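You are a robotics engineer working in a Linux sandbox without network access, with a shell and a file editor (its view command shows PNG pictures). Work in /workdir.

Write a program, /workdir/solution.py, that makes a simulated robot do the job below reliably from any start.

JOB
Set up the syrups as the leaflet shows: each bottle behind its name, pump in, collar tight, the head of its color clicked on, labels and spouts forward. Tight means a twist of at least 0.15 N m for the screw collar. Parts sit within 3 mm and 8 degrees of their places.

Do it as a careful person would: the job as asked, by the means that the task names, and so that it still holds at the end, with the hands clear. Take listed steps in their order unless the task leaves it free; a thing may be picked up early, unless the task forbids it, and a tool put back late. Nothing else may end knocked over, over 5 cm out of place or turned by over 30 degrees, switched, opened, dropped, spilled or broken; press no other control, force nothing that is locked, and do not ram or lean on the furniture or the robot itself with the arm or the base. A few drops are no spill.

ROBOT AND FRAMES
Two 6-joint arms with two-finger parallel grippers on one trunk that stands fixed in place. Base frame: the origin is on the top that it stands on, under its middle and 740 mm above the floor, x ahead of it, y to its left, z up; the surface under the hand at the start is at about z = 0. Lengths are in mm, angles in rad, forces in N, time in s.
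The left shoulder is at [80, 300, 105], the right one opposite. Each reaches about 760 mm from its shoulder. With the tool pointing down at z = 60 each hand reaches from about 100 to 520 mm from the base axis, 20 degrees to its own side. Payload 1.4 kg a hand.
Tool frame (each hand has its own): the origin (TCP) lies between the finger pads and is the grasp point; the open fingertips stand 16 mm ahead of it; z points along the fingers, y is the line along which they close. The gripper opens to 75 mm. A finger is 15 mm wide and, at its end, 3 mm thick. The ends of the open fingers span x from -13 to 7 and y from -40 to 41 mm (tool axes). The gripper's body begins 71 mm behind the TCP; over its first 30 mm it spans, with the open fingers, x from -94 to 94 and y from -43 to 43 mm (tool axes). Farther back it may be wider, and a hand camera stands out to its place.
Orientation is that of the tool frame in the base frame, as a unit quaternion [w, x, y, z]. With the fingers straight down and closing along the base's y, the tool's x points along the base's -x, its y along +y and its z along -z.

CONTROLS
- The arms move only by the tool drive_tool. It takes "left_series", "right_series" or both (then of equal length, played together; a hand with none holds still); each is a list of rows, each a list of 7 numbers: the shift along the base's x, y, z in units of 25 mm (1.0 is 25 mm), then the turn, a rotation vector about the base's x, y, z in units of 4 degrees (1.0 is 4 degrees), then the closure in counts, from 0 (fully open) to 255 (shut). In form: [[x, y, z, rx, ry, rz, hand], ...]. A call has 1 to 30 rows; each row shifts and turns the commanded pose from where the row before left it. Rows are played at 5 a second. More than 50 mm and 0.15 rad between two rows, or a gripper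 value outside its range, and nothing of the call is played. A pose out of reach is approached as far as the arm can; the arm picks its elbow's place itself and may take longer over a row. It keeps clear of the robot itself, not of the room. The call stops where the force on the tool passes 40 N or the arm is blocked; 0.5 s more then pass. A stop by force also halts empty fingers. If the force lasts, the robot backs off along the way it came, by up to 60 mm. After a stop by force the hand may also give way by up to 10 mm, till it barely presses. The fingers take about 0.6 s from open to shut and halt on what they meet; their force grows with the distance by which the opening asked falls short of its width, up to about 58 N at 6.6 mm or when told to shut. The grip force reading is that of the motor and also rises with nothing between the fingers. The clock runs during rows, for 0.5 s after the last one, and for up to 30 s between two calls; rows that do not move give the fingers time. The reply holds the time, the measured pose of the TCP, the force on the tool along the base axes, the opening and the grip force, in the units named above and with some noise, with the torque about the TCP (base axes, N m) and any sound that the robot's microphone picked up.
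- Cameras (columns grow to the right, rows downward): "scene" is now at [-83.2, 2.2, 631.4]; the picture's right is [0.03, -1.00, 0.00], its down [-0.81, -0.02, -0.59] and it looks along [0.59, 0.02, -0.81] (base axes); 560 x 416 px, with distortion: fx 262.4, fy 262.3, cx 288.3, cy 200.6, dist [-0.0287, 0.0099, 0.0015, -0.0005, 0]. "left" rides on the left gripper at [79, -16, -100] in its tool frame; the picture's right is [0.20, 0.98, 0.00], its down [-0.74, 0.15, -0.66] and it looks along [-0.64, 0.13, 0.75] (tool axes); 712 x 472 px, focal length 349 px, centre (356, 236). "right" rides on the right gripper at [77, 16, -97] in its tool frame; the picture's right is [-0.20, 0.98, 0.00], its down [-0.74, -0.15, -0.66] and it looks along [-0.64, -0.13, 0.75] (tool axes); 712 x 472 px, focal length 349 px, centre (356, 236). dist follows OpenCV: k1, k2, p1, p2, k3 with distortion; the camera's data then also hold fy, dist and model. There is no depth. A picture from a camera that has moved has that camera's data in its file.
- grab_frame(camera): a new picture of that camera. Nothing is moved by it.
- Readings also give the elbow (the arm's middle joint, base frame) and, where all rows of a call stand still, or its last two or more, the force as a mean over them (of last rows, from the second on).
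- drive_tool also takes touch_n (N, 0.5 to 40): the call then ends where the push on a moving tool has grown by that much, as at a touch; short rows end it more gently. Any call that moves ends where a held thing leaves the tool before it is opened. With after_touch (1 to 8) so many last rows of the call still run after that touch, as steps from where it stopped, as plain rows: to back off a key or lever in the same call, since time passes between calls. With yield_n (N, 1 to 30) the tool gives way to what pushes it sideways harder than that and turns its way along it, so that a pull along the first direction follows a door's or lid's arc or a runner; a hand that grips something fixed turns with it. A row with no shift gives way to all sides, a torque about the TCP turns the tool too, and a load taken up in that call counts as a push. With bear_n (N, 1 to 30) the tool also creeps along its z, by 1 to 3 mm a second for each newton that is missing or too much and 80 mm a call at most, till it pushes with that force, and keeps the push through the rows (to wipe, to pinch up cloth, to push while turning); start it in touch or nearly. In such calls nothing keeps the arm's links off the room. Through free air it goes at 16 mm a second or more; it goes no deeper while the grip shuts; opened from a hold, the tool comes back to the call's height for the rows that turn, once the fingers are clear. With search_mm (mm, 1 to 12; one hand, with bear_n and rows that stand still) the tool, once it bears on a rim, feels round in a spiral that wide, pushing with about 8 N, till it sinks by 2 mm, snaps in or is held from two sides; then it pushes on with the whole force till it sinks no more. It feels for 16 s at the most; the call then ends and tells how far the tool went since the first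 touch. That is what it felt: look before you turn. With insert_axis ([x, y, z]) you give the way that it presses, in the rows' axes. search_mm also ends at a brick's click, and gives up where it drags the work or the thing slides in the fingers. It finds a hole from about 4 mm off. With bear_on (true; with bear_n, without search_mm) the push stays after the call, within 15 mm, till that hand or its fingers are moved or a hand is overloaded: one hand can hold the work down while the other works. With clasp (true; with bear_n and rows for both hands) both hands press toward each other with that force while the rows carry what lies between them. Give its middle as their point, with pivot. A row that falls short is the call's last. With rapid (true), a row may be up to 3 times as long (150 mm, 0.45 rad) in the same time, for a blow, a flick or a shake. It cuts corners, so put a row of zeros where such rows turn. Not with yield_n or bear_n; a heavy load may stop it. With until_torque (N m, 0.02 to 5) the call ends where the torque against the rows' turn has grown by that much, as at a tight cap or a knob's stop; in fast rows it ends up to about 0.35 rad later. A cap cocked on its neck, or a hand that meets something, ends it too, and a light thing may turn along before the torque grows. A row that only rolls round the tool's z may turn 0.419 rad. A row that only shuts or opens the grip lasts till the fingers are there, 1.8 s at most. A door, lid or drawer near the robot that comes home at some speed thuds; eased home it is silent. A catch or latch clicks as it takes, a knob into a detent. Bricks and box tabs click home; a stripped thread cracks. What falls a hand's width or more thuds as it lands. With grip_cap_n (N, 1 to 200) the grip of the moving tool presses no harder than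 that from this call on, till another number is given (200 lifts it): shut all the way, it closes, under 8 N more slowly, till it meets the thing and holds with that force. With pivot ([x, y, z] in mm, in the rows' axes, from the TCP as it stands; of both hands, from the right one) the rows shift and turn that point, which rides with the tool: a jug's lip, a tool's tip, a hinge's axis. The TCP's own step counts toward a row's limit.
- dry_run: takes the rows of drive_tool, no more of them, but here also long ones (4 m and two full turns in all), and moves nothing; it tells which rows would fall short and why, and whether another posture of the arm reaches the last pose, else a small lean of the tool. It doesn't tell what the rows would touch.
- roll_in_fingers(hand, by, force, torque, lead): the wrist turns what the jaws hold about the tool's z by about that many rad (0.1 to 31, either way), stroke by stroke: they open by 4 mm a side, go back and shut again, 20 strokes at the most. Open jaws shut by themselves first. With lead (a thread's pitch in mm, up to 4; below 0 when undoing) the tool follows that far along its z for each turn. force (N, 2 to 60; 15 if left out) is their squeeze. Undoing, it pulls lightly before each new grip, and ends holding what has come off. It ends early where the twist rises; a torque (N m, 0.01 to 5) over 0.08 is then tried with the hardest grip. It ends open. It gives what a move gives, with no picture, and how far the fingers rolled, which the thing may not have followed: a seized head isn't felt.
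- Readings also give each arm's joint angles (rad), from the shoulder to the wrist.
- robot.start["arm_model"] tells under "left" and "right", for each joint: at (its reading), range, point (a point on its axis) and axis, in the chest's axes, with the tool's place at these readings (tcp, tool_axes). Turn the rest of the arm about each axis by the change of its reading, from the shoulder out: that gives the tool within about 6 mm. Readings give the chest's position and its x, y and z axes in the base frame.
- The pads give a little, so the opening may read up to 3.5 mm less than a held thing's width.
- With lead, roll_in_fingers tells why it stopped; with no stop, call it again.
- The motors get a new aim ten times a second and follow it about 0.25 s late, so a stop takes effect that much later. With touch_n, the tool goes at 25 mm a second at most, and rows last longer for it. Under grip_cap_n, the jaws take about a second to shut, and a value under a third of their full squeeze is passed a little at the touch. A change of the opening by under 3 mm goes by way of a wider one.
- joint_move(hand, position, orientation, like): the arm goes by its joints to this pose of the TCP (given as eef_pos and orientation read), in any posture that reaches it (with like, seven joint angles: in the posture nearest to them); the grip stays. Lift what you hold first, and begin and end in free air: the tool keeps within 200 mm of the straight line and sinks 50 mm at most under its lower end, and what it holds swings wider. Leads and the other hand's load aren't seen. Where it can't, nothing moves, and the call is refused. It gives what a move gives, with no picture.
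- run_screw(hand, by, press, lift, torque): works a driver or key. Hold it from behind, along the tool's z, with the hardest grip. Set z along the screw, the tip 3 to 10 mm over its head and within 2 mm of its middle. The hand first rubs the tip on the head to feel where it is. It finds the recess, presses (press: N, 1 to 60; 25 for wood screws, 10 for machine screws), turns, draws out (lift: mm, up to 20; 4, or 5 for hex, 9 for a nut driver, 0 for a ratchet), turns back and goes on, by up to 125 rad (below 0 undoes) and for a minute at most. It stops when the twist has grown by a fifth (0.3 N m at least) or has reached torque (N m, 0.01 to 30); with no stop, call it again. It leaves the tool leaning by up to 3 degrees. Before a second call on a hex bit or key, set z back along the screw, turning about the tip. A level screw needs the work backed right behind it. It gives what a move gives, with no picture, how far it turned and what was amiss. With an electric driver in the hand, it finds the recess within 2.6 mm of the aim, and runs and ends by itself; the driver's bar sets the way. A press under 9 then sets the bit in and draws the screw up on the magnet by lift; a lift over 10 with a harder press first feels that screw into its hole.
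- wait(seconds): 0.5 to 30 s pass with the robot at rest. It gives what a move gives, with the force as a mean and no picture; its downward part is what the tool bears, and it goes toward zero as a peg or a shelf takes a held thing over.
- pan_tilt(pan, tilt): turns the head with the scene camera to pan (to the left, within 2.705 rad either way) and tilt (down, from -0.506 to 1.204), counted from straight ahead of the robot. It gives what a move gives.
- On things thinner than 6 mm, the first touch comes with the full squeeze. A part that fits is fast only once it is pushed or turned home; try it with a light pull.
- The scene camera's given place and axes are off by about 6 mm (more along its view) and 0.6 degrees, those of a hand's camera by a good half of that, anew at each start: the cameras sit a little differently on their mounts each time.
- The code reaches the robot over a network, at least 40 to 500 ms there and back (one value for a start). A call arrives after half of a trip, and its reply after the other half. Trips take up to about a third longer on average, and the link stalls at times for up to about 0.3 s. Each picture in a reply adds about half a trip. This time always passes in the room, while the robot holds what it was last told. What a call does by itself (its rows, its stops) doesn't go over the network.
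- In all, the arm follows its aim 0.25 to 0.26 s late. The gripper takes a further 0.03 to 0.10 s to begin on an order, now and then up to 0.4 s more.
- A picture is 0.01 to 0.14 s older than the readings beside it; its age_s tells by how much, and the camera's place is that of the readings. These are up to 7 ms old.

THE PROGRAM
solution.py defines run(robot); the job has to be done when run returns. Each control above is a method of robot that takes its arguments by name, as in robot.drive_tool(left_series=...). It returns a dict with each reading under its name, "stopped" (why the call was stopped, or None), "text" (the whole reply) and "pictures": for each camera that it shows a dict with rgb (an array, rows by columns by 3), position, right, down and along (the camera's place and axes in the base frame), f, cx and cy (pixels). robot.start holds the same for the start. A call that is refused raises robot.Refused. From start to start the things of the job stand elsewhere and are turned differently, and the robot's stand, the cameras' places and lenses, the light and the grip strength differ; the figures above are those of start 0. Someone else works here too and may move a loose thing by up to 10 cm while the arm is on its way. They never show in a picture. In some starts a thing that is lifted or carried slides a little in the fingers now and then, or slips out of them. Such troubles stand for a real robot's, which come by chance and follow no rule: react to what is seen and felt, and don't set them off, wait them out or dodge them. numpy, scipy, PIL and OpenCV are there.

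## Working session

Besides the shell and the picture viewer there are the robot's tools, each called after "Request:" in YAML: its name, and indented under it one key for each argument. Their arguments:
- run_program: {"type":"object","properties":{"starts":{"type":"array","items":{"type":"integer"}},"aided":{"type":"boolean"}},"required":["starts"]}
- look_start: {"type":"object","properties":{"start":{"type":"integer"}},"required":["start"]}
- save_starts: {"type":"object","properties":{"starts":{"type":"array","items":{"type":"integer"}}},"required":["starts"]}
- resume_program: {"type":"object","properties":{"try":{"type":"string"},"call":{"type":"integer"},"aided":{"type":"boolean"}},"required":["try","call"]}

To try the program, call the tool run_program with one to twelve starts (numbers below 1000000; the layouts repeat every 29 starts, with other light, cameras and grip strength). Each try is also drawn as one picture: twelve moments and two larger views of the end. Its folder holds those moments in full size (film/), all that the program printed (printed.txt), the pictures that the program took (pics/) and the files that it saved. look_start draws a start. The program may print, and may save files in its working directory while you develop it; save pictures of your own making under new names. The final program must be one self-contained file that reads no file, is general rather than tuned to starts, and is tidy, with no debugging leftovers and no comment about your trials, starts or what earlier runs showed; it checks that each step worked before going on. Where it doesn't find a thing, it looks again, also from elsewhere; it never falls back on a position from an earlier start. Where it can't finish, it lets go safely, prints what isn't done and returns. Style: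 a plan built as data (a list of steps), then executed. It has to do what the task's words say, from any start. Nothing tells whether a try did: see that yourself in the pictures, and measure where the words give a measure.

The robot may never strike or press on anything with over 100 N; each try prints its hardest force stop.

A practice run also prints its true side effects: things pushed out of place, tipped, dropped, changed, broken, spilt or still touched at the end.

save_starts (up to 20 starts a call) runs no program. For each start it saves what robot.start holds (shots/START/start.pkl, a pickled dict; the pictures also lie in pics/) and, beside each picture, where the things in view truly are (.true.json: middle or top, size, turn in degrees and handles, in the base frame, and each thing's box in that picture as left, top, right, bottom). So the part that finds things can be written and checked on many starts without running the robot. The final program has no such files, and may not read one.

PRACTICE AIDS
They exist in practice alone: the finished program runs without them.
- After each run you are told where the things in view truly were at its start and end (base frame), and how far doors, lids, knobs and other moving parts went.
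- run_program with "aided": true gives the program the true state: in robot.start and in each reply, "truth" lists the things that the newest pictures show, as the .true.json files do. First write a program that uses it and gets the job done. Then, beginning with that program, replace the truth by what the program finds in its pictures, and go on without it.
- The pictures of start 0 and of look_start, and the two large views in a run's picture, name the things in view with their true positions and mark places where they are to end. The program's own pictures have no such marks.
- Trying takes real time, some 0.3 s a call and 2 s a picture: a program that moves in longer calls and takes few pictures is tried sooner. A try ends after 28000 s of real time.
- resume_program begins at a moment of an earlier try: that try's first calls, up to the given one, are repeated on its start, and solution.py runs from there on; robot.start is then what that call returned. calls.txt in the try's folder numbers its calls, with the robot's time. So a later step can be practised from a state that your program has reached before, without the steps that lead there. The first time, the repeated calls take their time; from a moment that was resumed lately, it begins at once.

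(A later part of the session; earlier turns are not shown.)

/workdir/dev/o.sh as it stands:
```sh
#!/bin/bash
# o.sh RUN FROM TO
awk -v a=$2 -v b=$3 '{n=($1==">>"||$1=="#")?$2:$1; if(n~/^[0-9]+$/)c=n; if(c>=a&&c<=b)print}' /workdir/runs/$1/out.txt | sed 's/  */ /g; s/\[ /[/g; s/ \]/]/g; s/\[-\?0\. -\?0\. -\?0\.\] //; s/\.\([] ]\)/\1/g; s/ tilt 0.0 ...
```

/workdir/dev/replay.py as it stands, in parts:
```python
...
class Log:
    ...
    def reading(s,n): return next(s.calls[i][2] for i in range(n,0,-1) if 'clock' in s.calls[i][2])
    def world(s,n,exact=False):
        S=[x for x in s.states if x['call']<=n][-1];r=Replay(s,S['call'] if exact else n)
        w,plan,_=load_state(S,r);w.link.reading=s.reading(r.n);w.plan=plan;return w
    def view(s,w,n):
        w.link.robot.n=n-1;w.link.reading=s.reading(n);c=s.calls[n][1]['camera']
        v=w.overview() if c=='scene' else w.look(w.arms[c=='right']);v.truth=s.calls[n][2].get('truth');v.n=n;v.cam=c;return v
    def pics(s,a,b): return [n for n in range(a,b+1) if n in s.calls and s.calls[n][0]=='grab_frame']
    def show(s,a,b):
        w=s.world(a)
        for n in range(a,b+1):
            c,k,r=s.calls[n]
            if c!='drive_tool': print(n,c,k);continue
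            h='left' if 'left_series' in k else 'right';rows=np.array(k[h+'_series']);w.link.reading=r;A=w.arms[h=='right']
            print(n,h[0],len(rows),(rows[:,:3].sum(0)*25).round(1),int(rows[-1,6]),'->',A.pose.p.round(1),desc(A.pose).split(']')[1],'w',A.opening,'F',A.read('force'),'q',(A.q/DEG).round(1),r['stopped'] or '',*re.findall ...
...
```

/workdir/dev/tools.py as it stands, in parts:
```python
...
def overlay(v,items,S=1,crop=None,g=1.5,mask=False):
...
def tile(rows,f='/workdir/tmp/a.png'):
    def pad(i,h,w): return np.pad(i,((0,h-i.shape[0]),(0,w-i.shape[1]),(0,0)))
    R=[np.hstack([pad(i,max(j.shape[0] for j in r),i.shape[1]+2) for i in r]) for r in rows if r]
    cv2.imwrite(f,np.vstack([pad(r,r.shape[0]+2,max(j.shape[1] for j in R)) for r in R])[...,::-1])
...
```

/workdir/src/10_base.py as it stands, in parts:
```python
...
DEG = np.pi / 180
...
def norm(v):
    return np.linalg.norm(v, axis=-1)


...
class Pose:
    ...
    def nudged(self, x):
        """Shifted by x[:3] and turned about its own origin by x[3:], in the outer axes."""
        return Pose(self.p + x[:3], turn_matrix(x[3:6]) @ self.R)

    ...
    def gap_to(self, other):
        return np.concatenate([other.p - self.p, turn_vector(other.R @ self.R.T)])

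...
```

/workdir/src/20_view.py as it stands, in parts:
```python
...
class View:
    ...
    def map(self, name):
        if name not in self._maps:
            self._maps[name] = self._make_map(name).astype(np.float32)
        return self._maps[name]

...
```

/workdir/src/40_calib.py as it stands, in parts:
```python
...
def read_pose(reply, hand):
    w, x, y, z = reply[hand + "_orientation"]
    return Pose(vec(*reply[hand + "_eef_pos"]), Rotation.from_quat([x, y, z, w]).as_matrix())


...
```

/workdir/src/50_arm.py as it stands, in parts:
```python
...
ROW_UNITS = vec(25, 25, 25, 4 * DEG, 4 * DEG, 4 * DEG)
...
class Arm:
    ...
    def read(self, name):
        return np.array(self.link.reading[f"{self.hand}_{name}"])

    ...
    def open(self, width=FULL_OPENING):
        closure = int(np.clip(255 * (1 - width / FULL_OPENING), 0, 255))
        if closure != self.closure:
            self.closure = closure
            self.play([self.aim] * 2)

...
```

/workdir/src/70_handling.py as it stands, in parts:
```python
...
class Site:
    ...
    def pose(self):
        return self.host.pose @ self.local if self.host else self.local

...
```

```bash
cd /workdir; python - <<'EOF'
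exec(open('/workdir/dev/replay.py').read())
L=Log('020_start0')
O={h:read_pose(L.start,h) for h in('left','right')};cl={h:0 for h in O};rec={h:[] for h in O}
for n,(c,k,r) in L.calls.items():
    if c!='drive_tool': continue
    h='left' if 'left_series' in k else 'right';rows=np.array(k[h+'_series'])
    for row in rows: O[h]=O[h].nudged(row[:6]*ROW_UNITS)
    g=O[h].gap_to(read_pose(r,h));op=cl[h]==255 and rows[-1,6]<255
    rec[h].append((n,*g[:3],*(g[3:]/DEG),rows[-1,6],op));cl[h]=rows[-1,6]
    if r['stopped'] or 'out of reach' in r['text']: O[h]=read_pose(r,h)
for h in O:
    R=np.array(rec[h]);print(h)
    for i in np.flatnonzero(R[:,-1])[:16]: print(int(R[i,0]),R[i-1,1:7].round(1),R[i,1:7].round(1),R[i+1,1:7].round(1))
    for a in range(0,1600,100):
        S=R[(R[:,0]>a)&(R[:,0]<a+100)&(R[:,7]<255)]
        if len(S): print('  ',a,len(S),np.median(S[:,1:7],0).round(1))
EOF
```

```text
left
198 [ 0.4 -1.6  1.5 -0.7  0.1  0.2] [ 0.3 -1.7  1.5 -0.7  0.1  0.1] [-0.6 -3.9 -1.6  0.1  0.2 -0.4]
238 [ 0.4 -1.9  2.1 -0.3 -0.1  0.1] [-0.8 -3.1  1.7 -0.2  0.  -0.3] [ 0.4 -2.6  0.2 -0.1  0.1 -0.6]
624 [-1.3 -0.4  1.5  0.2  0.  -1. ] [-1.2 -1.   0.1  0.3  0.3 -0.5] [ 1.6 -2.7 -0.8 -0.1 -0.1 -0.4]
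668 [-1.1 -0.7  1.2  0.4  0.3 -0.6] [-1.1 -0.4  0.9  0.3  0.4 -0.4] [ 1.8 -1.8  1.6 -0.1 -0.4 -0.3]
756 [ 1.7 -1.1  3.7 -0.6  0.1  1.3] [ 1.8 -0.9  3.9 -0.7  0.   1.3] [-1.9 -2.8  2.2 -0.4  0.  -0.8]
764 [ 0.9 -1.4  4.5 -0.6  0.1  1.2] [ 1.  -1.3  5.  -0.7  0.1  1.1] [-1.4 -2.4  2.7 -0.7  0.2 -0.7]
772 [ 0.6 -2.4  4.4 -0.7 -0.1  1.2] [ 0.8 -2.2  4.8 -0.8 -0.   1.3] [-1.2 -2.   2.2 -0.3  0.2 -0.7]
780 [ 1.2  0.7  0.9 -0.2  0.1  1.1] [ 0.9 -0.4  3.8 -0.2 -0.4  0.6] [-2.  -0.6  2.5 -0.6  0.3 -0.6]
789 [ 1.  -0.9  2.9 -0.5 -0.2  1. ] [ 0.7 -1.1  2.8 -0.3 -0.2  1. ] [-1.5 -0.1  2.9 -0.3  0.4 -0.7]
798 [ 1.1 -0.4  3.5 -0.5 -0.1  1. ] [ 0.8 -0.5  3.7 -0.4 -0.1  0.9] [-1.5 -0.   3.3 -0.5  0.3 -0.8]
806 [ 0.8  0.5  2.6 -0.3 -0.4  1.3] [-0.2  0.9  2.2 -0.  -0.2  0.6] [-1.4  0.5  2.6 -0.3  0.4 -0.7]
815 [ 0.7  0.1  3.9 -0.6 -0.3  1. ] [ 0.5  1.   3.3 -0.2 -0.1  0.9] [-2.3 -0.   3.4 -0.5  0.4 -0.6]
825 [ 1.5  1.4  3.  -0.  -0.5  1.1] [-0.2  0.4  4.1 -0.  -0.4  0.5] [-2.4  0.2  3.3 -0.4  0.2 -0.2]
835 [ 0.8 -0.4  5.8 -0.9 -0.3  1.3] [ 0.5 -0.4  6.  -1.1 -0.2  1.4] [-1.7  1.1  4.  -0.6  0.2 -0.3]
844 [ 1.3 -0.2  5.4 -0.8 -0.   1.3] [ 1.1 -0.4  5.9 -0.9 -0.1  1.3] [-1.3  1.7  2.7 -0.5  0.2 -0.6]
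854 [ 3.5  1.2  4.  -1.3  0.7  4.1] [-0.   2.1  3.4 -0.1 -0.1  0.9] [ 0.9  0.5  0.9 -0.1 -0.   1.1]
   0 17 [-0.7  0.1 -0.2  0.1  0.2  0. ]
   100 11 [-1.4  0.2 -0.7 -0.   0.3  0.1]
   200 11 [-0.7 -2.6  1.3 -0.1  0.2 -0.2]
   300 2 [ 1.4 -3.5  4.4 -0.5 -0.2  0.5]
   400 1 [-1.  -1.5  0.6  0.5  0.8  0.4]
   500 8 [ 0.2 -1.3  1.2  0.  -0.1  0.4]
   600 8 [-1.1 -1.2  1.3  0.3  0.3 -0.4]
   700 26 [-1.4 -1.   2.6 -0.3  0.1  0.1]
   800 43 [-1.5  2.9  3.  -0.   0.2  0.2]
   900 42 [-2.5  3.7  3.  -0.   0.3  0.4]
   1000 55 [-4.6  5.2 -2.1 -0.3 -0.  -0.5]
   1100 50 [-4.4  4.5 -2.6 -0.2 -0.  -0.6]
   1200 2 [-5.7  4.9 -3.9  0.2  0.1 -0.3]
   1300 14 [-4.3  4.6 -2.8 -0.1 -0.  -0.4]
   1400 7 [-4.5  6.  -3.4  0.5  0.2 -0. ]
   1500 15 [-4.5  4.8 -2.9 -0.3 -0.2  0. ]
right
109 [ 1.9  0.   1.4 -0.1 -0.7  0. ] [ 1.4  0.   1.2 -0.2 -0.7  0.1] [ 1.1 -0.4 -0.9 -0.5  0.2 -0.3]
155 [ 0.2 -1.2  0.7 -0.1  0.1 -0.3] [ 0.1 -1.4 -0.1 -0.1  0.3 -0.1] [ 1.3  0.6  3.5  0.7 -0.2 -0.3]
254 [ 1.5 -1.1  0.3  0.   0.2 -1. ] [ 1.3 -1.3  0.2 -0.1  0.3 -0.5] [ 0.9 -0.6 -0.3 -0.3  0.1 -0.4]
329 [-0.5 -2.1  0.  -0.5 -0.1  0.1] [-0.5 -2.3  0.1 -0.4 -0.   0. ] [ 1.6  0.2  0.6  0.3 -0.2 -0.6]
387 [-0.3 -2.8  0.4 -0.4  0.   0. ] [-0.2 -3.1  0.4 -0.4  0.   0. ] [ 0.7  0.7 -0.2  0.1 -0.3  0.5]
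453 [ 0.4 -2.3  1.2 -0.1 -0.1 -0.4] [-0.9 -3.8 -1.7 -0.4  0.3 -0.1] [ 0.9  0.6  1.8  0.3 -0.3  0.5]
511 [-0.9 -2.1  0.1 -0.3  0.2  0.2] [-0.8 -2.   0.1 -0.3  0.2  0.2] [-1.1  1.1  1.6 -0.1 -0.3  0.4]
556 [ 1.3 -0.3  1.7 -0.  -0.7  0. ] [ 1.5 -0.7  1.5 -0.  -0.7 -0. ] [ 1.  -0.3  0.1  0.2 -0.1 -0.7]
579 [-2.1 -0.3 -0.5  0.3  0.3 -0.4] [-2.2 -0.7 -0.6  0.5  0.4 -0.3] [ 1.3 -1.8 -0.4 -0.  -0.4 -0.4]
692 [-3.1 -0.1  0.8  0.1  0.5  0.3] [-2.8  0.1  0.7  0.1  0.5  0.2] [-3.  -0.2  0.9  0.1  0.4  0.2]
734 [ 0.2 -1.3  2.4  0.1 -0.3  0. ] [ 0.  -1.3  2.2  0.1 -0.3 -0.1] [ 0.7 -0.4  0.9 -0.   0.1 -0.6]
855 [-1.6 -1.7  0.9 -0.1 -0.1  0.3] [-0.6 -1.4 -0.4  0.   0.3  0.1] [ 1.1 -1.7  0.   0.1  0.  -0.5]
976 [-0.6 -3.1  1.1  0.1  0.2 -0.2] [-0.  -2.6  1.4  0.2  0.1 -0.1] [-0.3 -0.9  1.8  0.5  0.   0.5]
1187 [-0.5 -2.9  1.2  0.  -0.1 -0.3] [-0.7 -2.5  0.7  0.2 -0.1 -0.2] [ 0.1 -0.3 -2.  -0.4  0.4  0.5]
1212 [ 1.  -1.3  3.9  0.3 -0.6  0.6] [ 0.2 -1.   3.6  0.3 -0.6  0.5] [ 0.4  0.4  3.9  0.3 -0.2 -0.9]
1221 [-1.5 -1.9 -0.  -0.3  0.3  0.6] [-1.7 -1.1  1.8 -0.2  0.1  0.4] [-0.  -1.1  3.3  0.5 -0.1 -0.8]
   0 27 [-0.6 -0.3  0.6 -0.2  0.2 -0.3]
   100 13 [ 0.7  0.2  1.1  0.3 -0.2  0.1]
   200 18 [-1.9 -1.6 -0.1 -0.2  0.2  0.3]
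   300 11 [-0.7 -1.3  0.3 -0.1  0.   0.5]
   400 7 [-0.9 -0.5  0.9  0.3 -0.1 -0.1]
   500 26 [-6.7  1.1 -0.7  0.6  1.4 -0.6]
   600 24 [-10.1   1.6  -0.5   0.9   2.2   0.5]
   700 6 [-0.9 -0.9  1.2  0.1  0.   0.1]
   800 5 [-0.6 -1.7  0.   0.1  0.2 -0.2]
   900 7 [-0.3 -1.7  1.3  0.2  0.  -0.1]
   1100 6 [-2.6  0.  -0.   0.4  0.3 -0.4]
   1200 46 [ 0.3 -1.2  3.   0.2 -0.2 -0.8]
   1300 41 [ 0.9 -2.4  0.9 -0.3  0.3 -0.7]
   1400 11 [ 0.6 -2.7  1.4 -0.2  0.2  0.1]
   1500 10 [ 0.3 -3.2  2.4 -0.3  0.6 -0.4]
```

```bash
cd /workdir; dev/o.sh 020_start3 63 130; echo; echo ======; dev/o.sh 020_start20 63 190 | grep -v "^ 63 \(pump\|coll\|.*head\)"
```

```text
 63 lemon bottle [538.5 360.3 0] 20.5 [err [-1.5 -0.7 -0.5] yaw 20/19]
 63 raspberry bottle [395.2 217.2 0] -24.0 [err [-0.8 -0.8 -0.5] yaw -24/-24]
 63 mint bottle [501.3 94.1 0] 9.5 [err [-1.7 -0.9 -0.5] yaw 9/7]
 63 lavender bottle [384.9 134.3 0] 163.5 [err [-1.1 -0.7 -0.5] yaw 164/163]
 63 rack [382.4 -90.7 0] -0.0 
 63 leaflet [547.2 -61.1 0] 0.0 
 63 stand [566.3 -399.3 0] -3.8 
 63 collar [311.4 -310.5 0] 0.0 [err [-1.6 -0.5 0] yaw 0/-29]
 63 collar [426.6 -306.9 0] 0.0 [err [-1.4 -0.9 0] yaw 0/14]
 63 collar [284.4 -456.6 0] 0.0 [err [-2.6 -1.6 0] yaw 0/-30]
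 63 collar [420.1 -462.8 0] 0.0 [err [-1.9 -1.8 0] yaw 0/-10]
 63 lemon head [241.3 -124.6 0] 57.1 [err [-2.3 -0.3 0] yaw 57/57]
 63 raspberry head [257.2 60.3 0] 15.5 [err [-1.3 -0.4 0] yaw 16/16]
 63 mint head [229.3 -241 0] 69.9 [err [-2.5 -1.1 0] yaw 70/70]
 63 lavender head [257.8 -26.8 0] -28.3 [err [-1.6 -0.2 0] yaw -28/-28]
 63 pump [571.4 -324.4 9] -3.8 [err [-1.6 -1.4 0] yaw -4/-4]
 63 pump [568 -374.3 9] -3.8 [err [-2 -1.3 0] yaw -4/-4]
 63 pump [564.7 -424.2 9] -3.8 [err [-1.3 -1.2 0] yaw -4/-4]
 63 pump [561.3 -474.1 9] -3.8 [err [-1.7 -1.1 0] yaw -4/-4]
>> 63 t=112 cpu=110 stand the lavender bottle behind its name
 64 close_on lavender bottle right [385 133 143] h94 t61
 67 confirm lavender bottle [0.1 0.8 0.6] [err [-1 0.1 0.1] yaw 164/163]
 71 confirm lavender bottle [-0.3 0.8 1.7] [err [-1.3 0.9 1.2] yaw 164/163]
 75 closed 26.7 [0.6 0 0.3] [0.1 -0.2 -0]
 76 aim left False dist 703 off 53 elev 17
 80 aim left True dist 241 off 22 elev -0
 83 hold lavender bottle [-0.6 -2.1 0.2] [-0.4 -0.3 -0] pres [[0.71, 0.91], [0.57, 0.51]] [err [-2 0.3 1.5] tilt 0.5/0.0 yaw 40/38]
Could not stand the lavender bottle behind its name: the rack is not where it should be.
 85 aim right True dist 241 off 13 elev 10
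Could not recover: the right arm has no free way.
>> 88 t=200 cpu=128 stand the lavender bottle behind its name
 90 aim left True dist 237 off 22 elev -3
 94 hold lavender bottle [0.3 -4.1 -7.8] [-0.8 -0.2 -0] pres [[0.25, 1.0], [0.12, 0.58]] [err [-1.6 -3.1 44.9] tilt 0.6/0.0 yaw 40/38]
Could not stand the lavender bottle behind its name: the rack is not where it should be.
 94 aim right False dist 204 off 8 elev 57
Could not recover: the right arm has no free way.
>> 96 t=240 cpu=148 stand the lavender bottle behind its name
 98 aim left True dist 241 off 23 elev -4
 103 hold lavender bottle [0 0 0] pres [[0.21, 1.0], [0.14, 0.58]] [err [-2.7 3 47.5] tilt 0.4/0.0 yaw 40/38]
Could not stand the lavender bottle behind its name: the rack is not where it should be.
 103 aim right False dist 207 off 11 elev 58
Could not recover: the right arm has no free way.
>> 105 t=274 cpu=163 stand the lavender bottle behind its name
 107 aim left True dist 238 off 23 elev -4
 111 hold lavender bottle [0 0 0] pres [[0.23, 1.0], [0.11, 0.58]] [err [-1.1 2.4 50.5] tilt 0.2/0.0 yaw 40/38]
Could not stand the lavender bottle behind its name: the rack is not where it should be.
 111 aim right False dist 209 off 11 elev 59
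Could not recover: the right arm has no free way.
>> 113 t=302 cpu=176 stand the lavender bottle behind its name
 115 aim left True dist 238 off 22 elev -4
 118 hold lavender bottle [0.2 -3.4 -5.8] [-0.9 -0.4 -0] pres [[0.25, 1.0], [0.1, 0.56]] [err [-1.2 0.2 46.2] tilt 0.8/0.0 yaw 40/38]
Could not stand the lavender bottle behind its name: the rack is not where it should be.
 118 aim right False dist 210 off 11 elev 59
Could not recover: the right arm has no free way.
>> 120 t=333 cpu=191 stand the mint bottle behind its name
 120 aim left False dist 877 off 77 elev 16
 122 aim left False dist 877 off 77 elev 16
 124 hold lavender bottle [0 0 0] pres [[0.0, 0.0], [0.15, 0.56]] [err [-15.5 -189.9 21] tilt 0.3/0.0 yaw 10/38]
 127 hold lavender bottle [0 0 0] pres [[0.0, 0.0], [0.09, 0.56]] [err [-14.1 -188.5 6.5] tilt 0.3/0.0 yaw 10/38]
 127 lower from [0.2 0.7 23] [0.2 -0.2 0.1] right [373 -396 178] h-60 t59

======
 63 lemon bottle [450.8 433.5 0] -32.5 [err [-6.2 4.5 -0.5] yaw -32/-34]
 63 raspberry bottle [312.1 326.5 0] 3.0 [err [-6.9 4.5 -0.5] yaw 3/3]
 63 mint bottle [387.5 141.4 0] 98.5 [err [-6.5 4.4 -0.5] yaw 98/99]
 63 lavender bottle [237 202.2 0] 20.0 [err [-6 4.2 -0.5] yaw 20/20]
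 63 rack [277.9 -36.1 0] 0.1 
 63 leaflet [438.1 5.3 0] -0.1 
 63 stand [424.7 -355 0] 22.8 
>> 63 t=113 cpu=113 stand the lavender bottle behind its name
 64 close_on lavender bottle right [236 201 143] h60 t54
 67 confirm lavender bottle [2.2 0.2 0.4] [err [-3.8 4.4 -0.1] yaw 20/20]
 69 confirm lavender bottle [-0.2 -0.6 0.7] [err [-4.1 3.8 0.2] yaw 20/20]
 77 closed 26.7 [1.2 1.4 4.3] [0.4 -0.2 0.1]
 78 aim left False dist 621 off 24 elev 19
 # 80 ['stopped in row 8 (right hand): the held thing left the tool; the commanded pose is now the measured one']
Could not stand the lavender bottle behind its name: the right arm stopped: stopped in row 8 (right hand): the held thing left the tool; the commanded pose is now the measured one.
 83 aim left True dist 311 off 8 elev 39
 87 aim right True dist 239 off 4 elev 25
 90 front lavender bottle 16.0 doubt 0 [err [-6.1 2 -0.5] yaw 16/16]
>> 90 t=201 cpu=125 stand the mint bottle behind its name
 91 close_on mint bottle left [386 141 143] h-1 t54
 94 confirm mint bottle [0.2 -0.9 -0.2] [err [-6.3 3.6 -0.7] yaw 98/99]
 97 confirm mint bottle [-0.8 0.2 0.4] [err [-7.1 3.8 -0.1] yaw 98/99]
 99 closed 26.4 [0.2 -0.4 -0.3] [0.1 -0.2 -0]
 101 aim right True dist 189 off 15 elev -5
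 106 hold mint bottle [0 0.4 0.4] [0.6 -0.1 -0] pres [[0.58, 0.56], [0.65, 1.0]] [err [-7 4.8 1.1] tilt 1.1/1.0 yaw -0/0]
 106 site [-0.2 0.6 0] 
 110 hold mint bottle [-0 -0.2 0.2] pres [[0.59, 0.56], [0.67, 1.0]] [err [-5.8 5.1 0.5] tilt 0.4/0.0 yaw 0/0]
 110 site [-0.2 0.9 -0.1] 
 113 lower from [-0.4 0.4 36.8] [-0 0.1 -0.1] left [278 -72 195] h-100 t55
 128 lowered -0.3 [-1.2 -2.5 -0.3] [-0.7 0.1 -0.2] lag [-3.3 3 0.9] [0.6 1.4 0.2] [-2.4 3.3 5.7]
 133 confirm mint bottle [0.9 0.3 0.9] [err [-5.1 4.1 0.4] yaw 0/0]
Done: stand the mint bottle behind its name.
>> 133 t=257 cpu=133 stand the raspberry bottle behind its name
 134 close_on raspberry bottle left [311 327 143] h-17 t61
 136 confirm raspberry bottle [0 0.3 0.3] [err [-6.9 4.8 -0.2] yaw 3/3]
 138 confirm raspberry bottle [-0.9 -0.5 0.5] [err [-7.8 4.3 -0] yaw 3/3]
 139 closed 25.7 [0.9 0 -1.2] [-0.5 -0 -0.4]
 141 aim right True dist 308 off 12 elev 25
 146 hold raspberry bottle [1.1 -0.3 0.3] [-0.1 -0.8 0] pres [[0.56, 0.53], [0.56, 0.85]] [err [-5 5 -0.1] tilt 0.9/0.0 yaw -0/-1]
 146 site [0.5 0.2 -0.4] 
 150 hold raspberry bottle [0.5 0.1 0] [0.2 0.1 0] pres [[0.56, 0.53], [0.56, 0.81]] [err [-6 3.4 0.1] tilt 0.4/1.0 yaw 0/0]
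 150 site [0.2 -0.2 -0.1] 
 151 lower from [0.6 -0.4 37.1] [0.2 -0.1 0.3] left [277 4 194] h-20 t60
 167 lowered -0.3 [2.4 -2 -0.3] [-0.4 -0.5 0.1] lag [0 1.5 3] [0.6 -0.3 -0.1] [-2.5 4.5 3.4]
 172 confirm raspberry bottle [0.1 -1.7 1.1] [err [-6 3.2 0.6] yaw 0/-1]
Done: stand the raspberry bottle behind its name.
>> 172 t=304 cpu=140 stand the lemon bottle behind its name
 173 close_on lemon bottle left [450 434 143] h-33 t61
 175 confirm lemon bottle [-0.8 0.2 0.1] [err [-7 4.7 -0.4] yaw -33/-34]
 178 confirm lemon bottle [-0.4 1.6 -0.5] [err [-7.4 6.3 -1] yaw -33/-34]
 182 closed 26.7 [-1.4 -1.6 -1.6] [0.3 -0.4 -0.2]
 184 aim right True dist 309 off 32 elev 10
 189 hold lemon bottle [3.9 1.3 1.3] [0.4 -0.8 -0] pres [[0.52, 0.55], [0.67, 0.81]] [err [-6.8 4.1 -0.7] tilt 0.9/1.0 yaw 0/-1]
 189 site [-0.2 -0.4 -0.1] 
```

```bash
cd /workdir; python - <<'EOF'
exec(open('/workdir/dev/replay.py').read())
L=Log('020_start20');L.show(68,83)
print(np.array(L.calls[80][1]['right_series'])[:10].round(2));print(L.calls[80][2]['text'])
print([ (t['name'],t['centre']) for t in L.calls[90][2]['truth'] if 'lav' in t['name']])
EOF
grep -nE "^(Could|The |>>|   #)" runs/020_start20/out.txt | sed -n '20,100p' | cut -c1-150
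```

```text
68 r 8 [ 25.5  41.2 -30.7] 88 -> [238. 202. 144.]  h60 t54 w 49.1 F [-3.3 -6.8 -2. ] q [73.  19.8 89.8 14.  10.6  6.3] 
69 grab_frame {'camera': 'right'}
70 r 2 [-0.2 -1.7 -0.7] 88 -> [237.6 201.4 142.7]  h60 t54 w 49.1 F [1.1 5.2 2.1] q [73.  19.7 90.2 13.7 10.6  6.2] 
71 r 2 [ 0.1 -1.4  0.2] 88 -> [238.4 200.2 140.6]  h60 t54 w 49.1 F [2.2 8.8 1.7] q [72.9 19.7 90.7 13.5 10.5  6.2] 
72 r 2 [-0.6 -1.1  1.4] 88 -> [238.6 200.6 145. ]  h60 t54 w 49.1 F [-0.8 -1.  -3.2] q [72.8 19.4 90.2 13.8 10.4  6. ] 
73 r 2 [-0.1  0.9 -0.2] 88 -> [237.9 201.3 146.1]  h60 t54 w 49.1 F [1.3 3.9 2. ] q [72.9 19.4 90.2 13.7 10.3  6.1] 
74 r 2 [ 0.3 -0.  -1. ] 88 -> [238.7 201.1 145.3]  h60 t54 w 49.1 F [0.7 3.6 2.1] q [72.8 19.5 90.1 13.8 10.3  6.1] 
75 r 2 [-0.5 -0.5 -1. ] 88 -> [237.2 199.1 139.7]  h60 t54 w 49.1 F [1.8 6.3 1.6] q [72.9 19.3 91.4 13.  10.3  6. ] 
76 r 3 [ 0.3 -0.5  2.2] 88 -> [238.6 201.3 145.6]  h60 t54 w 49.1 F [-0.6 -2.  -3.5] q [72.8 19.4 90.3 13.4 10.3  6.1] 
77 r 3 [ 0. -0. -0.] 255 -> [239.2 201.6 147.3]  h60 t54 w 26.7 F [0.9 2.5 0.5] q [72.8 19.5 89.9 13.9 10.3  6.1] 
78 r 7 [ 0.2 -0.7 36.5] 255 -> [237.3 195.7 173.1]  h60 t52 w 26.7 F [-0.6 -2.2 -7.1] q [72.7 19.4 82.5 23.6 10.1  6. ] 
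79 grab_frame {'camera': 'scene'}
80 r 20 [  41.  -360.3   23.9] 255 -> [241.8 118.9 225.2]  h58 t54 w 0.0 F [-2.7 -4.5 -4.2] q [68.8  3.  92.  28.5  8.8  5. ] stopped in row 8 (right hand): the held thing left the tool; the commanded pose is now the measured one
81 r 2 [ 0. -0. -0.] 193 -> [242.5 119.1 225.8]  h58 t54 w 18.0 F [-0.4 -1.5  0.3] q [68.8  3.1 91.9 28.4  9.   5.3] 
82 r 8 [-23.9 -39.2  30.8] 193 -> [220.8  85.3 260.4]  h57 t55 w 18.0 F [2.2 4.7 2.6] q [70.4 -4.6 92.3 34.8 10.7  6.4] 
83 l 24 [   6.3 -294.   -93.7] 0 -> [157.9 220.6 145.1]  h-65 t20 w 75.1 F [ 0.8 -0.3  1.7] q [-32.6 -37.7 124.4  76.9  12.3  29.8] 
[[ -0.14  -0.24   0.16  -0.02   0.02  -0.12 255.  ]
 [ -0.26  -0.46   0.4    0.03   0.04  -0.12 255.  ]
 [ -0.4   -0.72   0.55  -0.     0.01  -0.   255.  ]
 [  0.19  -0.76   0.3   -0.08  -0.03   0.06 255.  ]
 [  0.57  -0.81   0.16  -0.05   0.    -0.3  255.  ]
 [  0.52  -0.85   0.14  -0.04   0.    -0.3  255.  ]
 [  0.46  -0.89   0.11  -0.04   0.    -0.31 255.  ]
 [  0.4   -0.92   0.09  -0.03  -0.    -0.32 255.  ]
 [  0.34  -0.95   0.06  -0.03  -0.    -0.33 255.  ]
 [  0.27  -0.97   0.03  -0.02  -0.    -0.34 255.  ]]
clock: 174.7
left_eef_pos: [157.5, 509.0, 239.1]
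left_orientation: [0.151, -0.53, 0.829, 0.094]
left_force: [-0.1, 0.4, 0.4]
left_ft_torque: [0.02, 0.0, 0.01]
left_gripper_width: 75.1
left_finger_force: 0.1
left_joint angles: [-1.14, -0.213, 0.0, 1.543, 1.454, 1.566, 0.0]
left_elbow: [45.3, 269.5, 362.8]
right_eef_pos: [246.1, 119.4, 238.4]
right_orientation: [0.418, -0.433, 0.765, 0.229]
right_force: [-2.7, -4.5, -4.2]
right_ft_torque: [-0.12, 0.01, 0.03]
right_gripper_width: 0.0
right_finger_force: 40.8
right_joint angles: [1.201, 0.054, 0.0, 1.606, 0.497, 1.723, 0.087]
right_elbow: [74.7, -269.7, 368.3]
right joints allow a turn about the tool's z of: [1.92, -2.094]
chest position: [-0.0, -0.0, 104.9]
chest axes: [[1.0, 0.0, 0.0], [0.0, 1.0, 0.0], [0.0, 0.0, 1.0]]
head pan, tilt: [0.002, 0.951]
stopped in row 8 (right hand): the held thing left the tool; the commanded pose is now the measured one
[('lavender syrup bottle', [241.0, 182.0, 78.0])]
242:>> 735 t=968 cpu=219 screw the lavender collar tight
306:>> 871 t=1190 cpu=223 screw the mint collar tight
376:Could not screw the mint collar tight: the collar is not where it should be.
379:>> 1037 t=1473 cpu=231 screw the raspberry collar tight
454:>> 1189 t=1728 cpu=240 screw the lemon collar tight
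518:>> 1297 t=1927 cpu=246 screw the mint collar tight
519:The raspberry head has been moved.
522:Could not screw the mint collar tight: the hands cannot both get at the mint bottle.
523:>> 1298 t=1927 cpu=248 screw the mint collar tight
526:Could not screw the mint collar tight: the hands cannot both get at the mint bottle.
527:>> 1299 t=1927 cpu=251 screw the mint collar tight
530:Could not screw the mint collar tight: the hands cannot both get at the mint bottle.
531:>> 1300 t=1927 cpu=252 screw the mint collar tight
534:Could not screw the mint collar tight: the hands cannot both get at the mint bottle.
535:>> 1301 t=1927 cpu=254 bring the lavender label back to the front
538:The rack has been moved.
539:Could not bring the lavender label back to the front: things have been moved.
540:>> 1307 t=1952 cpu=260 bring the mint label back to the front
546:>> 1311 t=1961 cpu=262 bring the raspberry label back to the front
561:>> 1330 t=1989 cpu=266 bring the lemon label back to the front
567:>> 1334 t=1995 cpu=267 bring the lavender label back to the front
591:>> 1371 t=2055 cpu=274 click the lavender head on
603:   # 1400 ['heard: snap']
607:>> 1405 t=2111 cpu=282 click the mint head on
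608:Could not click the mint head on: the collar of the mint bottle is not tight.
609:>> 1405 t=2111 cpu=282 click the raspberry head on
629:Could not click the raspberry head on: a pose is out of the left arm's reach.
630:>> 1463 t=2204 cpu=298 click the raspberry head on
655:Could not click the raspberry head on: a pose is out of the left arm's reach.
656:>> 1562 t=2313 cpu=310 click the raspberry head on
688:Could not click the raspberry head on: the raspberry head did not go into its place.
689:>> 1700 t=2454 cpu=322 click the raspberry head on
709:Could not click the raspberry head on: a pose is out of the left arm's reach.
710:>> 1767 t=2532 cpu=333 click the raspberry head on
729:Could not click the raspberry head on: the raspberry bottle is not where it should be.
732:Could not recover: the raspberry bottle is nowhere to be seen.
733:>> 1903 t=2757 cpu=361 click the lemon head on
747:Could not click the lemon head on: the raspberry head did not go into its place.
748:>> 1969 t=2829 cpu=367 click the lemon head on
762:Could not click the lemon head on: the raspberry head did not go into its place.
763:>> 2031 t=2880 cpu=371 click the lemon head on
777:Could not click the lemon head on: the raspberry head did not go into its place.
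778:>> 2096 t=2935 cpu=376 click the lemon head on
792:Could not click the lemon head on: the raspberry head did not go into its place.
793:>> 2160 t=2989 cpu=380 click the lemon head on
807:Could not click the lemon head on: the raspberry head did not go into its place.
808:>> 2222 t=3041 cpu=385 click the mint head on
809:Could not click the mint head on: the collar of the mint bottle is not tight.
810:>> 2222 t=3041 cpu=385 click the mint head on
811:Could not click the mint head on: the collar of the mint bottle is not tight.
812:>> 2222 t=3041 cpu=385 click the mint head on
813:Could not click the mint head on: the collar of the mint bottle is not tight.
814:>> 2222 t=3041 cpu=385 click the mint head on
815:Could not click the mint head on: the collar of the mint bottle is not tight.
816:>> 2222 t=3041 cpu=385 see that the lavender spout and label face forward
831:Could not see that the lavender spout and label face forward: the left arm has no free way.
832:>> 2238 t=3092 cpu=425 see that the lavender spout and label face forward
838:Could not see that the lavender spout and label face forward: the left arm has no free way.
839:>> 2246 t=3143 cpu=441 see that the lavender spout and label face forward
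845:Could not see that the lavender spout and label face forward: the left arm has no free way.
846:>> 2253 t=3176 cpu=461 see that the lavender spout and label face forward
930:>> 2388 t=3504 cpu=542 see that the mint spout and label face forward
931:Could not see that the mint spout and label face forward: the mint bottle has no head.
932:>> 2388 t=3504 cpu=542 see that the mint spout and label face forward
933:Could not see that the mint spout and label face forward: the mint bottle has no head.
934:>> 2388 t=3504 cpu=542 see that the mint spout and label face forward
935:Could not see that the mint spout and label face forward: the mint bottle has no head.
936:>> 2388 t=3504 cpu=542 see that the mint spout and label face forward
937:Could not see that the mint spout and label face forward: the mint bottle has no head.
938:>> 2388 t=3504 cpu=542 see that the mint spout and label face forward
939:Could not see that the mint spout and label face forward: the mint bottle has no head.
940:>> 2388 t=3504 cpu=542 see that the raspberry spout and label face forward
941:Could not see that the raspberry spout and label face forward: the raspberry bottle was not found.
942:>> 2388 t=3504 cpu=542 see that the raspberry spout and label face forward
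943:Could not see that the raspberry spout and label face forward: the raspberry bottle was not found.
944:>> 2388 t=3504 cpu=542 see that the raspberry spout and label face forward
945:Could not see that the raspberry spout and label face forward: the raspberry bottle was not found.
946:>> 2388 t=3504 cpu=542 see that the raspberry spout and label face forward
947:Could not see that the raspberry spout and label face forward: the raspberry bottle was not found.
948:>> 2388 t=3504 cpu=542 see that the raspberry spout and label face forward
949:Could not see that the raspberry spout and label face forward: the raspberry bottle was not found.
```

```bash
cd /workdir; python - <<'EOF'
exec(open('/workdir/dev/replay.py').read())
for run in('020_start0','020_start20','020_start14'):
  L=Log(run);w=L.world(100)
  for A in w.arms:
    prev=None;idle=0;D={}
    for n,(c,k,r) in L.calls.items():
        if 'clock' not in r: continue
        p=read_pose(r,A.hand)
        idle=0 if A.hand+'_series' in k else idle+1
        if prev is not None and idle: D.setdefault(min(idle,4),[]).append(norm(p.p-prev.p))
        prev=p
    print(run,A.hand,{k:np.percentile(v,[50,90,99]).round(1).tolist() for k,v in sorted(D.items())})
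  # small moves
  E=[];prev=L.start
  for n,(c,k,r) in L.calls.items():
    if c=='drive_tool':
        h='left' if 'left_series' in k else 'right';rows=np.array(k[h+'_series']);d=rows[:,:3].sum(0)*25
        if .3<norm(d)<3 and len(rows) in(2,3) and norm(rows[:,3:6].sum(0))<.3: E.append(read_pose(r,h).p-read_pose(prev,h).p-d)
    if 'clock' in r: prev=r
  print('  small-move error',len(E),np.percentile(abs(np.array(E)),[50,90,99],axis=0).round(1).tolist())
EOF
dev/o.sh 020_start20 871 890; dev/o.sh 020_start20 1015 1050;
```

```text
020_start0 left {1: [0.3, 0.5, 1.4], 2: [0.2, 0.4, 0.7], 3: [0.1, 0.4, 0.4], 4: [0.0, 0.1, 0.7]}
020_start0 right {1: [0.2, 0.5, 1.1], 2: [0.1, 0.4, 0.4], 3: [0.1, 0.2, 0.3], 4: [0.0, 0.1, 0.5]}
  small-move error 170 [[0.9, 0.8, 0.8], [2.1, 2.5, 3.9], [2.8, 3.5, 6.5]]
020_start20 left {1: [0.3, 0.8, 1.5], 2: [0.2, 0.4, 3.0], 3: [0.1, 0.3, 0.5], 4: [0.0, 0.1, 0.4]}
020_start20 right {1: [0.3, 0.7, 1.2], 2: [0.1, 0.3, 0.5], 3: [0.1, 0.2, 0.4], 4: [0.0, 0.1, 0.7]}
  small-move error 237 [[0.5, 0.6, 0.8], [1.8, 2.7, 2.7], [2.7, 4.0, 5.4]]
020_start14 left {1: [0.3, 0.8, 1.0], 2: [0.2, 0.4, 0.6], 3: [0.1, 0.3, 0.4], 4: [0.0, 0.1, 0.5]}
020_start14 right {1: [0.3, 0.6, 1.1], 2: [0.1, 0.4, 0.5], 3: [0.1, 0.3, 0.4], 4: [0.0, 0.1, 0.6]}
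  small-move error 169 [[0.6, 0.6, 0.8], [2.0, 2.4, 4.6], [3.0, 3.9, 7.4]]
 871 over seat collar -1.0 [err [-4.8 5.9 0] yaw -3/44]
Done: screw the lavender collar tight.
>> 871 t=1190 cpu=223 screw the mint collar tight
 872 twist plan ('left', '[275 -75 183] h-40 t31', -50, '[277 -77 116] h8 t84')
 878 confirm mint bottle [4.1 1.5 -0.3] [err [-4.3 4.6 -0.8] yaw -2/-1]
 883 swing left [278 -74 188] h-40 t31 w 53.7 lag [-0.3 -0.5 3.3] [-0.2 0.1 0.3] [-1.5 -0.8 2.3] [0.12, 0.03, 0.04]
 886 swing left [279 -74 183] h-55 t31 w 34.5 lag [0.2 -0.9 0.4] [-0.3 0.2 0.6] [-4.4 6.4 -7.9] [-0.07, -0.11, 0.11]
 887 swing left [280 -73 183] h-69 t31 w 34.5 lag [-0.3 -0.8 0.4] [-0.1 0.3 0.7] [-3.9 5.5 -1.5] [-0.16, 0.02, 0.09]
 888 swing left [280 -73 183] h-84 t31 w 34.5 lag [-0.2 -0.8 0.1] [-0.1 0.2 0.9] [-5.6 6.4 -1.6] [-0.08, 0.06, 0.08]
 890 swing left [278 -76 187] h-40 t31 w 49.5 lag [-0.9 -2.5 3] [-0.4 0.3 -0.2] [-3.2 7.4 -4.2] [-0.08, -0.02, -0.07]
 1015 swing left [282 -70 176] h-82 t31 w 36.4 lag [2.7 -1.9 0.5] [0.1 -0.1 3] [-1.7 6 -0.1] [-0.19, 0.61, 0.2]
 1017 swing left [280 -76 181] h-40 t32 w 50.5 lag [1.7 -2.5 2.3] [-0.1 -1.4 0.5] [-1.9 7.4 -5] [-0.02, -0.02, -0.1]
 1021 swing left [283 -70 178] h-50 t31 w 35.8 lag [5.3 2 1.4] [0.2 -0.6 4.9] [5.3 -2.6 6] [-0.27, 0.28, 0.61]
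 1022 swing left [284 -71 178] h-54 t31 w 36.5 lag [5.9 0.5 1.8] [0 -0.9 5.8] [5 -2.3 5.2] [-0.28, 0.31, 0.72]
Could not screw the mint collar tight: the collar is not where it should be.
 1030 aim right True dist 309 off 13 elev 28
 1034 aim left True dist 313 off 19 elev 39
>> 1037 t=1473 cpu=231 screw the raspberry collar tight
 1038 twist plan ('left', '[277 5 183] h-50 t39', -50, '[278 3 96] h0 t84')
 1045 confirm raspberry bottle [-7.3 1.6 0.3] [err [-4.9 5.8 -0.2] yaw -3/-5]
 1050 swing left [267 9 187] h-51 t39 w 54.6 lag [-2.3 2.1 2] [0.2 0.1 -0.3] [-0.2 0.6 2.3] [0.04, 0.06, -0.04]
```

```bash
cd /workdir; dev/o.sh 020_start20 735 750; dev/o.sh 020_start20 850 871 | head -12;  dev/o.sh 020_start20 890 1016 | grep -E "h-8[0-9]"; python - <<'EOF'
exec(open('/workdir/dev/replay.py').read())
L=Log('020_start20')
for n in L.pics(730,1310):
    T=L.calls[n][2]['truth'];print(n,L.calls[n][1]['camera'][0],[(t['name'][:3],*map(int,t['centre'][:2]),int(t['yaw']+90)) for t in T if 'bottle' in t['name']])
w=L.world(872)
for n in list(range(878,886))+list(range(890,1026,12)):
    w.link.reading=L.reading(n);A=w.arms[1];print(n,A.pose.p.round(1),A.opening,A.read('force'),A.read('ft_torque'))
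tile([[overlay(L.view(w,n),[]) for n in(877,878)],[overlay(L.view(w,n),[]) for n in(1027,1028)]])
EOF
```

```text
 735 over seat collar -1.1 [err [-6.4 3.9 0] yaw 39/41]
Done: slip a collar over the lemon pump.
>> 735 t=968 cpu=219 screw the lavender collar tight
 736 twist plan ('left', '[276 -155 183] h-31 t39', -60, '[278 -156 96] h72 t78')
 742 confirm lavender bottle [0.9 0.7 -0.6] [err [-5.8 3.9 -1.1] yaw -3/-2]
 748 swing left [275 -153 188] h-30 t39 w 54.2 lag [-1.8 0.7 3.3] [-0.1 0.4 0.1] [-1.1 0.2 1.9] [0.08, 0.01, 0.06]
 850 swing left [280 -152 178] h-85 t39 w 34.7 lag [1.1 0.6 2.3] [-0.1 0.2 1] [-4.8 9.1 0.2] [-0.21, -0.1, 0.09]
 852 swing left [276 -156 181] h-31 t39 w 49.9 lag [-0.9 -1.9 3] [-0.5 -0.1 -0.4] [-1.2 5.8 -2.5] [-0.08, 0.03, -0.05]
 857 swing left [280 -154 181] h-48 t40 w 35.0 lag [1.8 -0.7 5.3] [-0.7 -0.3 1] [1 -4.3 7.8] [-0.02, 0.07, 0.12]
 858 swing left [280 -153 181] h-66 t40 w 35.0 lag [1.9 -0.7 5.1] [-0.9 -0.1 1.4] [2.2 -4.6 8.3] [0.17, 0.03, 0.33]
 859 swing left [281 -156 181] h-84 t40 w 34.3 lag [1.7 -3.4 5.2] [-1.1 0.2 1.7] [-2.5 4.5 0.3] [-0.1, 0.08, 0.33]
 861 swing left [276 -155 181] h-31 t39 w 50.5 lag [-1.1 -0.9 2.8] [-0.3 -0.1 -0.4] [-3.7 10.1 -4.3] [-0.05, 0.02, -0.04]
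 864 swing left [281 -152 179] h-44 t39 w 34.6 lag [2.6 1 2.2] [-1.2 0.9 5.1] [-1.1 -4.3 3.8] [0.17, -0.05, 1.08]
 865 swing left [280 -152 178] h-50 t39 w 34.6 lag [1.8 1 2.1] [-0.9 0.7 4.3] [0.6 -5.7 7.4] [0.07, 0.03, 0.82]
 871 over seat collar -1.0 [err [-4.8 5.9 0] yaw -3/44]
Done: screw the lavender collar tight.
>> 871 t=1190 cpu=223 screw the mint collar tight
 897 swing left [281 -73 185] h-84 t32 w 34.6 lag [-0.1 -1.4 2.8] [-0.7 0.1 0.8] [-4 4.6 0.4] [0.02, 0.05, 0.09]
 905 swing left [281 -72 183] h-84 t31 w 34.7 lag [0.3 -0.9 0.5] [0.2 0.1 0.7] [-5.4 6.1 -1.8] [-0.12, 0.06, 0.12]
 912 swing left [281 -72 182] h-84 t31 w 34.8 lag [-0.1 -0.5 0.4] [0.1 0.2 1.2] [-5.9 5.4 -0.6] [-0.05, 0.01, 0.07]
 919 swing left [281 -74 182] h-84 t31 w 34.7 lag [-0.6 -2 1.4] [-0.1 0.1 0.8] [-4.4 5.2 -6] [-0.12, 0.03, 0.09]
 927 swing left [280 -74 182] h-84 t31 w 34.7 lag [-0.5 -2.5 1.9] [-0.2 0.2 1.1] [-5.8 5.9 0.2] [-0.03, 0.01, 0.08]
 936 swing left [281 -74 182] h-84 t32 w 34.8 lag [0.3 -3.9 1.6] [-0.6 0.1 0.7] [-4.5 5.1 0.4] [-0.08, 0.04, 0.12]
 944 swing left [280 -72 181] h-84 t31 w 34.6 lag [0.1 -2 0.6] [0 0.2 1] [-4.9 5.3 -1.1] [-0.14, -0.03, 0.1]
 952 swing left [281 -73 180] h-84 t31 w 34.8 lag [-0.3 -1.4 1.3] [-0.1 0.2 0.9] [-5.3 5.9 -4.4] [-0.13, -0.06, 0.11]
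 961 swing left [280 -74 182] h-84 t31 w 34.2 lag [-0.5 -3.4 2.3] [-0.5 0.1 0.8] [-4.5 5 -0.6] [-0.15, 0.0, 0.11]
 970 swing left [280 -74 182] h-84 t32 w 35.1 lag [0.2 -3.9 3.8] [-0.7 0.2 0.9] [-5.3 4.3 1.2] [-0.06, 0.1, 0.08]
 979 swing left [280 -72 181] h-84 t31 w 34.4 lag [-0.8 -2.3 4.1] [-0.3 -0 0.9] [-4.9 6.3 -0.3] [0.03, 0.03, 0.1]
 988 swing left [283 -69 178] h-83 t31 w 35.2 lag [3.5 -1.1 1.8] [0.1 0.1 2.5] [-1.7 7.5 0] [-0.22, 0.47, 0.17]
 997 swing left [283 -68 177] h-82 t31 w 36.3 lag [4.1 0.6 0.8] [0.5 -0.3 3] [-0.5 9.1 -0.3] [-0.12, 0.62, 0.17]
 1006 swing left [283 -70 178] h-82 t31 w 35.4 lag [3.5 -1.8 1.6] [-0.2 -0.3 2.8] [-1.3 6.2 -0.2] [-0.24, 0.65, 0.16]
 1015 swing left [282 -70 176] h-82 t31 w 36.4 lag [2.7 -1.9 0.5] [0.1 -0.1 3] [-1.7 6 -0.1] [-0.19, 0.61, 0.2]
734 l [('lem', 284, 79, -1), ('ras', 284, -1, -1), ('min', 285, -80, -1), ('lav', 285, -159, -2)]
735 r [('lem', 284, 79, -1), ('ras', 284, -1, -1), ('min', 285, -80, -1), ('lav', 285, -159, -2)]
736 s [('lem', 284, 79, -1), ('ras', 284, -1, -1), ('min', 285, -80, -1), ('lav', 285, -159, -2)]
741 l [('lem', 284, 79, -1), ('ras', 284, -1, -1), ('min', 285, -80, -1), ('lav', 285, -159, -2)]
742 r [('lem', 284, 79, -1), ('ras', 284, -1, -1), ('min', 285, -80, -1), ('lav', 285, -159, -2)]
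870 l [('lem', 284, 79, -1), ('ras', 284, -1, -1), ('min', 285, -80, -1), ('lav', 284, -161, 7)]
871 r [('lem', 284, 79, -1), ('ras', 284, -1, -1), ('min', 285, -80, -1), ('lav', 284, -161, 7)]
872 s [('lem', 284, 79, -1), ('ras', 284, -1, -1), ('min', 285, -80, -1), ('lav', 284, -161, 7)]
877 l [('lem', 284, 79, -1), ('ras', 284, -1, -1), ('min', 285, -80, -1), ('lav', 284, -161, 7)]
878 r [('lem', 284, 79, -1), ('ras', 284, -1, -1), ('min', 285, -80, -1), ('lav', 284, -161, 7)]
1027 l [('lem', 281, 79, -5), ('ras', 276, -1, -5), ('min', 270, -80, -4), ('lav', 267, -160, 5)]
1028 r [('lem', 281, 79, -5), ('ras', 276, -1, -5), ('min', 270, -80, -4), ('lav', 267, -160, 5)]
1031 r [('lem', 281, 79, -5), ('ras', 276, -1, -5), ('min', 270, -80, -4), ('lav', 267, -160, 5)]
1035 l [('lem', 281, 79, -5), ('ras', 276, -1, -5), ('min', 270, -80, -4), ('lav', 267, -160, 5)]
1037 s [('lem', 281, 79, -5), ('ras', 276, -1, -5), ('min', 270, -80, -4), ('lav', 267, -160, 5)]
1038 s [('lem', 281, 79, -5), ('ras', 276, -1, -5), ('min', 270, -80, -4), ('lav', 267, -160, 5)]
1044 l [('lem', 281, 79, -5), ('ras', 276, -1, -5), ('min', 270, -80, -4), ('lav', 267, -160, 5)]
1045 r [('lem', 281, 79, -5), ('ras', 276, -1, -5), ('min', 270, -80, -4), ('lav', 267, -160, 5)]
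1188 l [('lem', 281, 79, -5), ('ras', 275, -1, -10), ('min', 270, -80, -4), ('lav', 267, -160, 5)]
1189 r [('lem', 281, 79, -5), ('ras', 275, -1, -10), ('min', 270, -80, -4), ('lav', 267, -160, 5)]
1190 s [('lem', 281, 79, -5), ('ras', 275, -1, -10), ('min', 270, -80, -4), ('lav', 267, -160, 5)]
1195 l [('lem', 281, 79, -5), ('ras', 275, -1, -10), ('min', 270, -80, -4), ('lav', 267, -160, 5)]
1196 r [('lem', 281, 79, -5), ('ras', 275, -1, -10), ('min', 270, -80, -4), ('lav', 267, -160, 5)]
1296 l [('lem', 281, 80, -5), ('ras', 275, -1, -10), ('min', 270, -80, -4), ('lav', 267, -160, 5)]
1297 r [('lem', 281, 80, -5), ('ras', 275, -1, -10), ('min', 270, -80, -4), ('lav', 267, -160, 5)]
1298 s [('lem', 281, 80, -5), ('ras', 275, -1, -10), ('min', 270, -80, -4), ('lav', 267, -160, 5)]
1299 s [('lem', 281, 80, -5), ('ras', 275, -1, -10), ('min', 270, -80, -4), ('lav', 267, -160, 5)]
1300 s [('lem', 281, 80, -5), ('ras', 275, -1, -10), ('min', 270, -80, -4), ('lav', 267, -160, 5)]
1301 s [('lem', 281, 80, -5), ('ras', 275, -1, -10), ('min', 270, -80, -4), ('lav', 267, -160, 5)]
1304 l [('lem', 281, 80, -5), ('ras', 275, -1, -10), ('min', 270, -80, -4), ('lav', 267, -160, 5)]
1307 r [('lem', 281, 80, -5), ('ras', 275, -1, -10), ('min', 270, -80, -4), ('lav', 267, -160, 5)]
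1309 l [('lem', 281, 80, -5), ('ras', 275, -1, -10), ('min', 270, -80, -4), ('lav', 267, -160, 5)]
878 [221.4 -81.3 119.6] 68.5 [-0.6 -1.   2.1] [-0.06  0.04  0.06]
879 [280.8 -76.2 116.9] 68.5 [-2.1 -2.9  0.1] [ 0.04  0.01 -0.02]
880 [280.6 -75.7 115.4] 68.5 [-0.9 -3.5  0.2] [-0.01  0.01 -0.06]
881 [280.7 -74.4 115.5] 50.5 [1.6 2.3 0.2] [ 0.15 -0.07 -0.04]
882 [280.7 -74.4 115.4] 50.5 [ 0.9  2.4 -0.2] [ 0.12 -0.06 -0.03]
883 [280.7 -74.4 115.4] 50.5 [ 1.2  2.  -0.6] [ 0.08 -0.12 -0.03]
884 [280.7 -74.4 115.4] 50.5 [0.9 2.6 0.1] [ 0.14 -0.13 -0.02]
885 [280.7 -74.4 115.4] 50.5 [ 0.8  2.3 -0.3] [ 0.11  0.01 -0.02]
890 [280.5 -74.  115.4] 50.5 [ 0.8  1.9 -0.6] [ 0.1  -0.1   0.01]
902 [280.9 -74.  115.4] 50.5 [-0.6 -0.4  1.5] [-0.14 -0.02  0.  ]
914 [281.1 -74.6 115.3] 50.5 [-0.4 -0.2 -0.7] [-0.02  0.03 -0.01]
926 [281.2 -74.7 115.4] 50.5 [-0.7 -0.8 -0.1] [ 0.24 -0.04  0.05]
938 [280.9 -74.4 115.3] 50.5 [-1.3 -0.9 -0.4] [ 0.    0.07 -0.05]
950 [280.8 -74.2 115.2] 50.5 [-0.4 -0.1  0. ] [ 0.07 -0.15  0.05]
962 [280.8 -74.2 115.2] 50.5 [-0.2  0.4  0.1] [ 0.04  0.03 -0.05]
974 [280.9 -74.7 115. ] 50.5 [0.3 0.7 0. ] [-0.05 -0.1  -0.14]
986 [280.9 -75.3 116.8] 50.5 [-5.3 -2.3 -0.6] [ 0.47 -0.16 -0.03]
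998 [280.3 -74.1 117. ] 50.1 [-5.7 -2.1 -0.6] [0.06 0.   0.02]
1010 [280.5 -74.2 116.7] 50.1 [-5.3 -1.6 -0.4] [ 0.09  0.06 -0.04]
1022 [280.4 -74.5 117.2] 50.5 [-11.2  -2.8  -1.2] [ 0.49 -0.09 -0.09]
```

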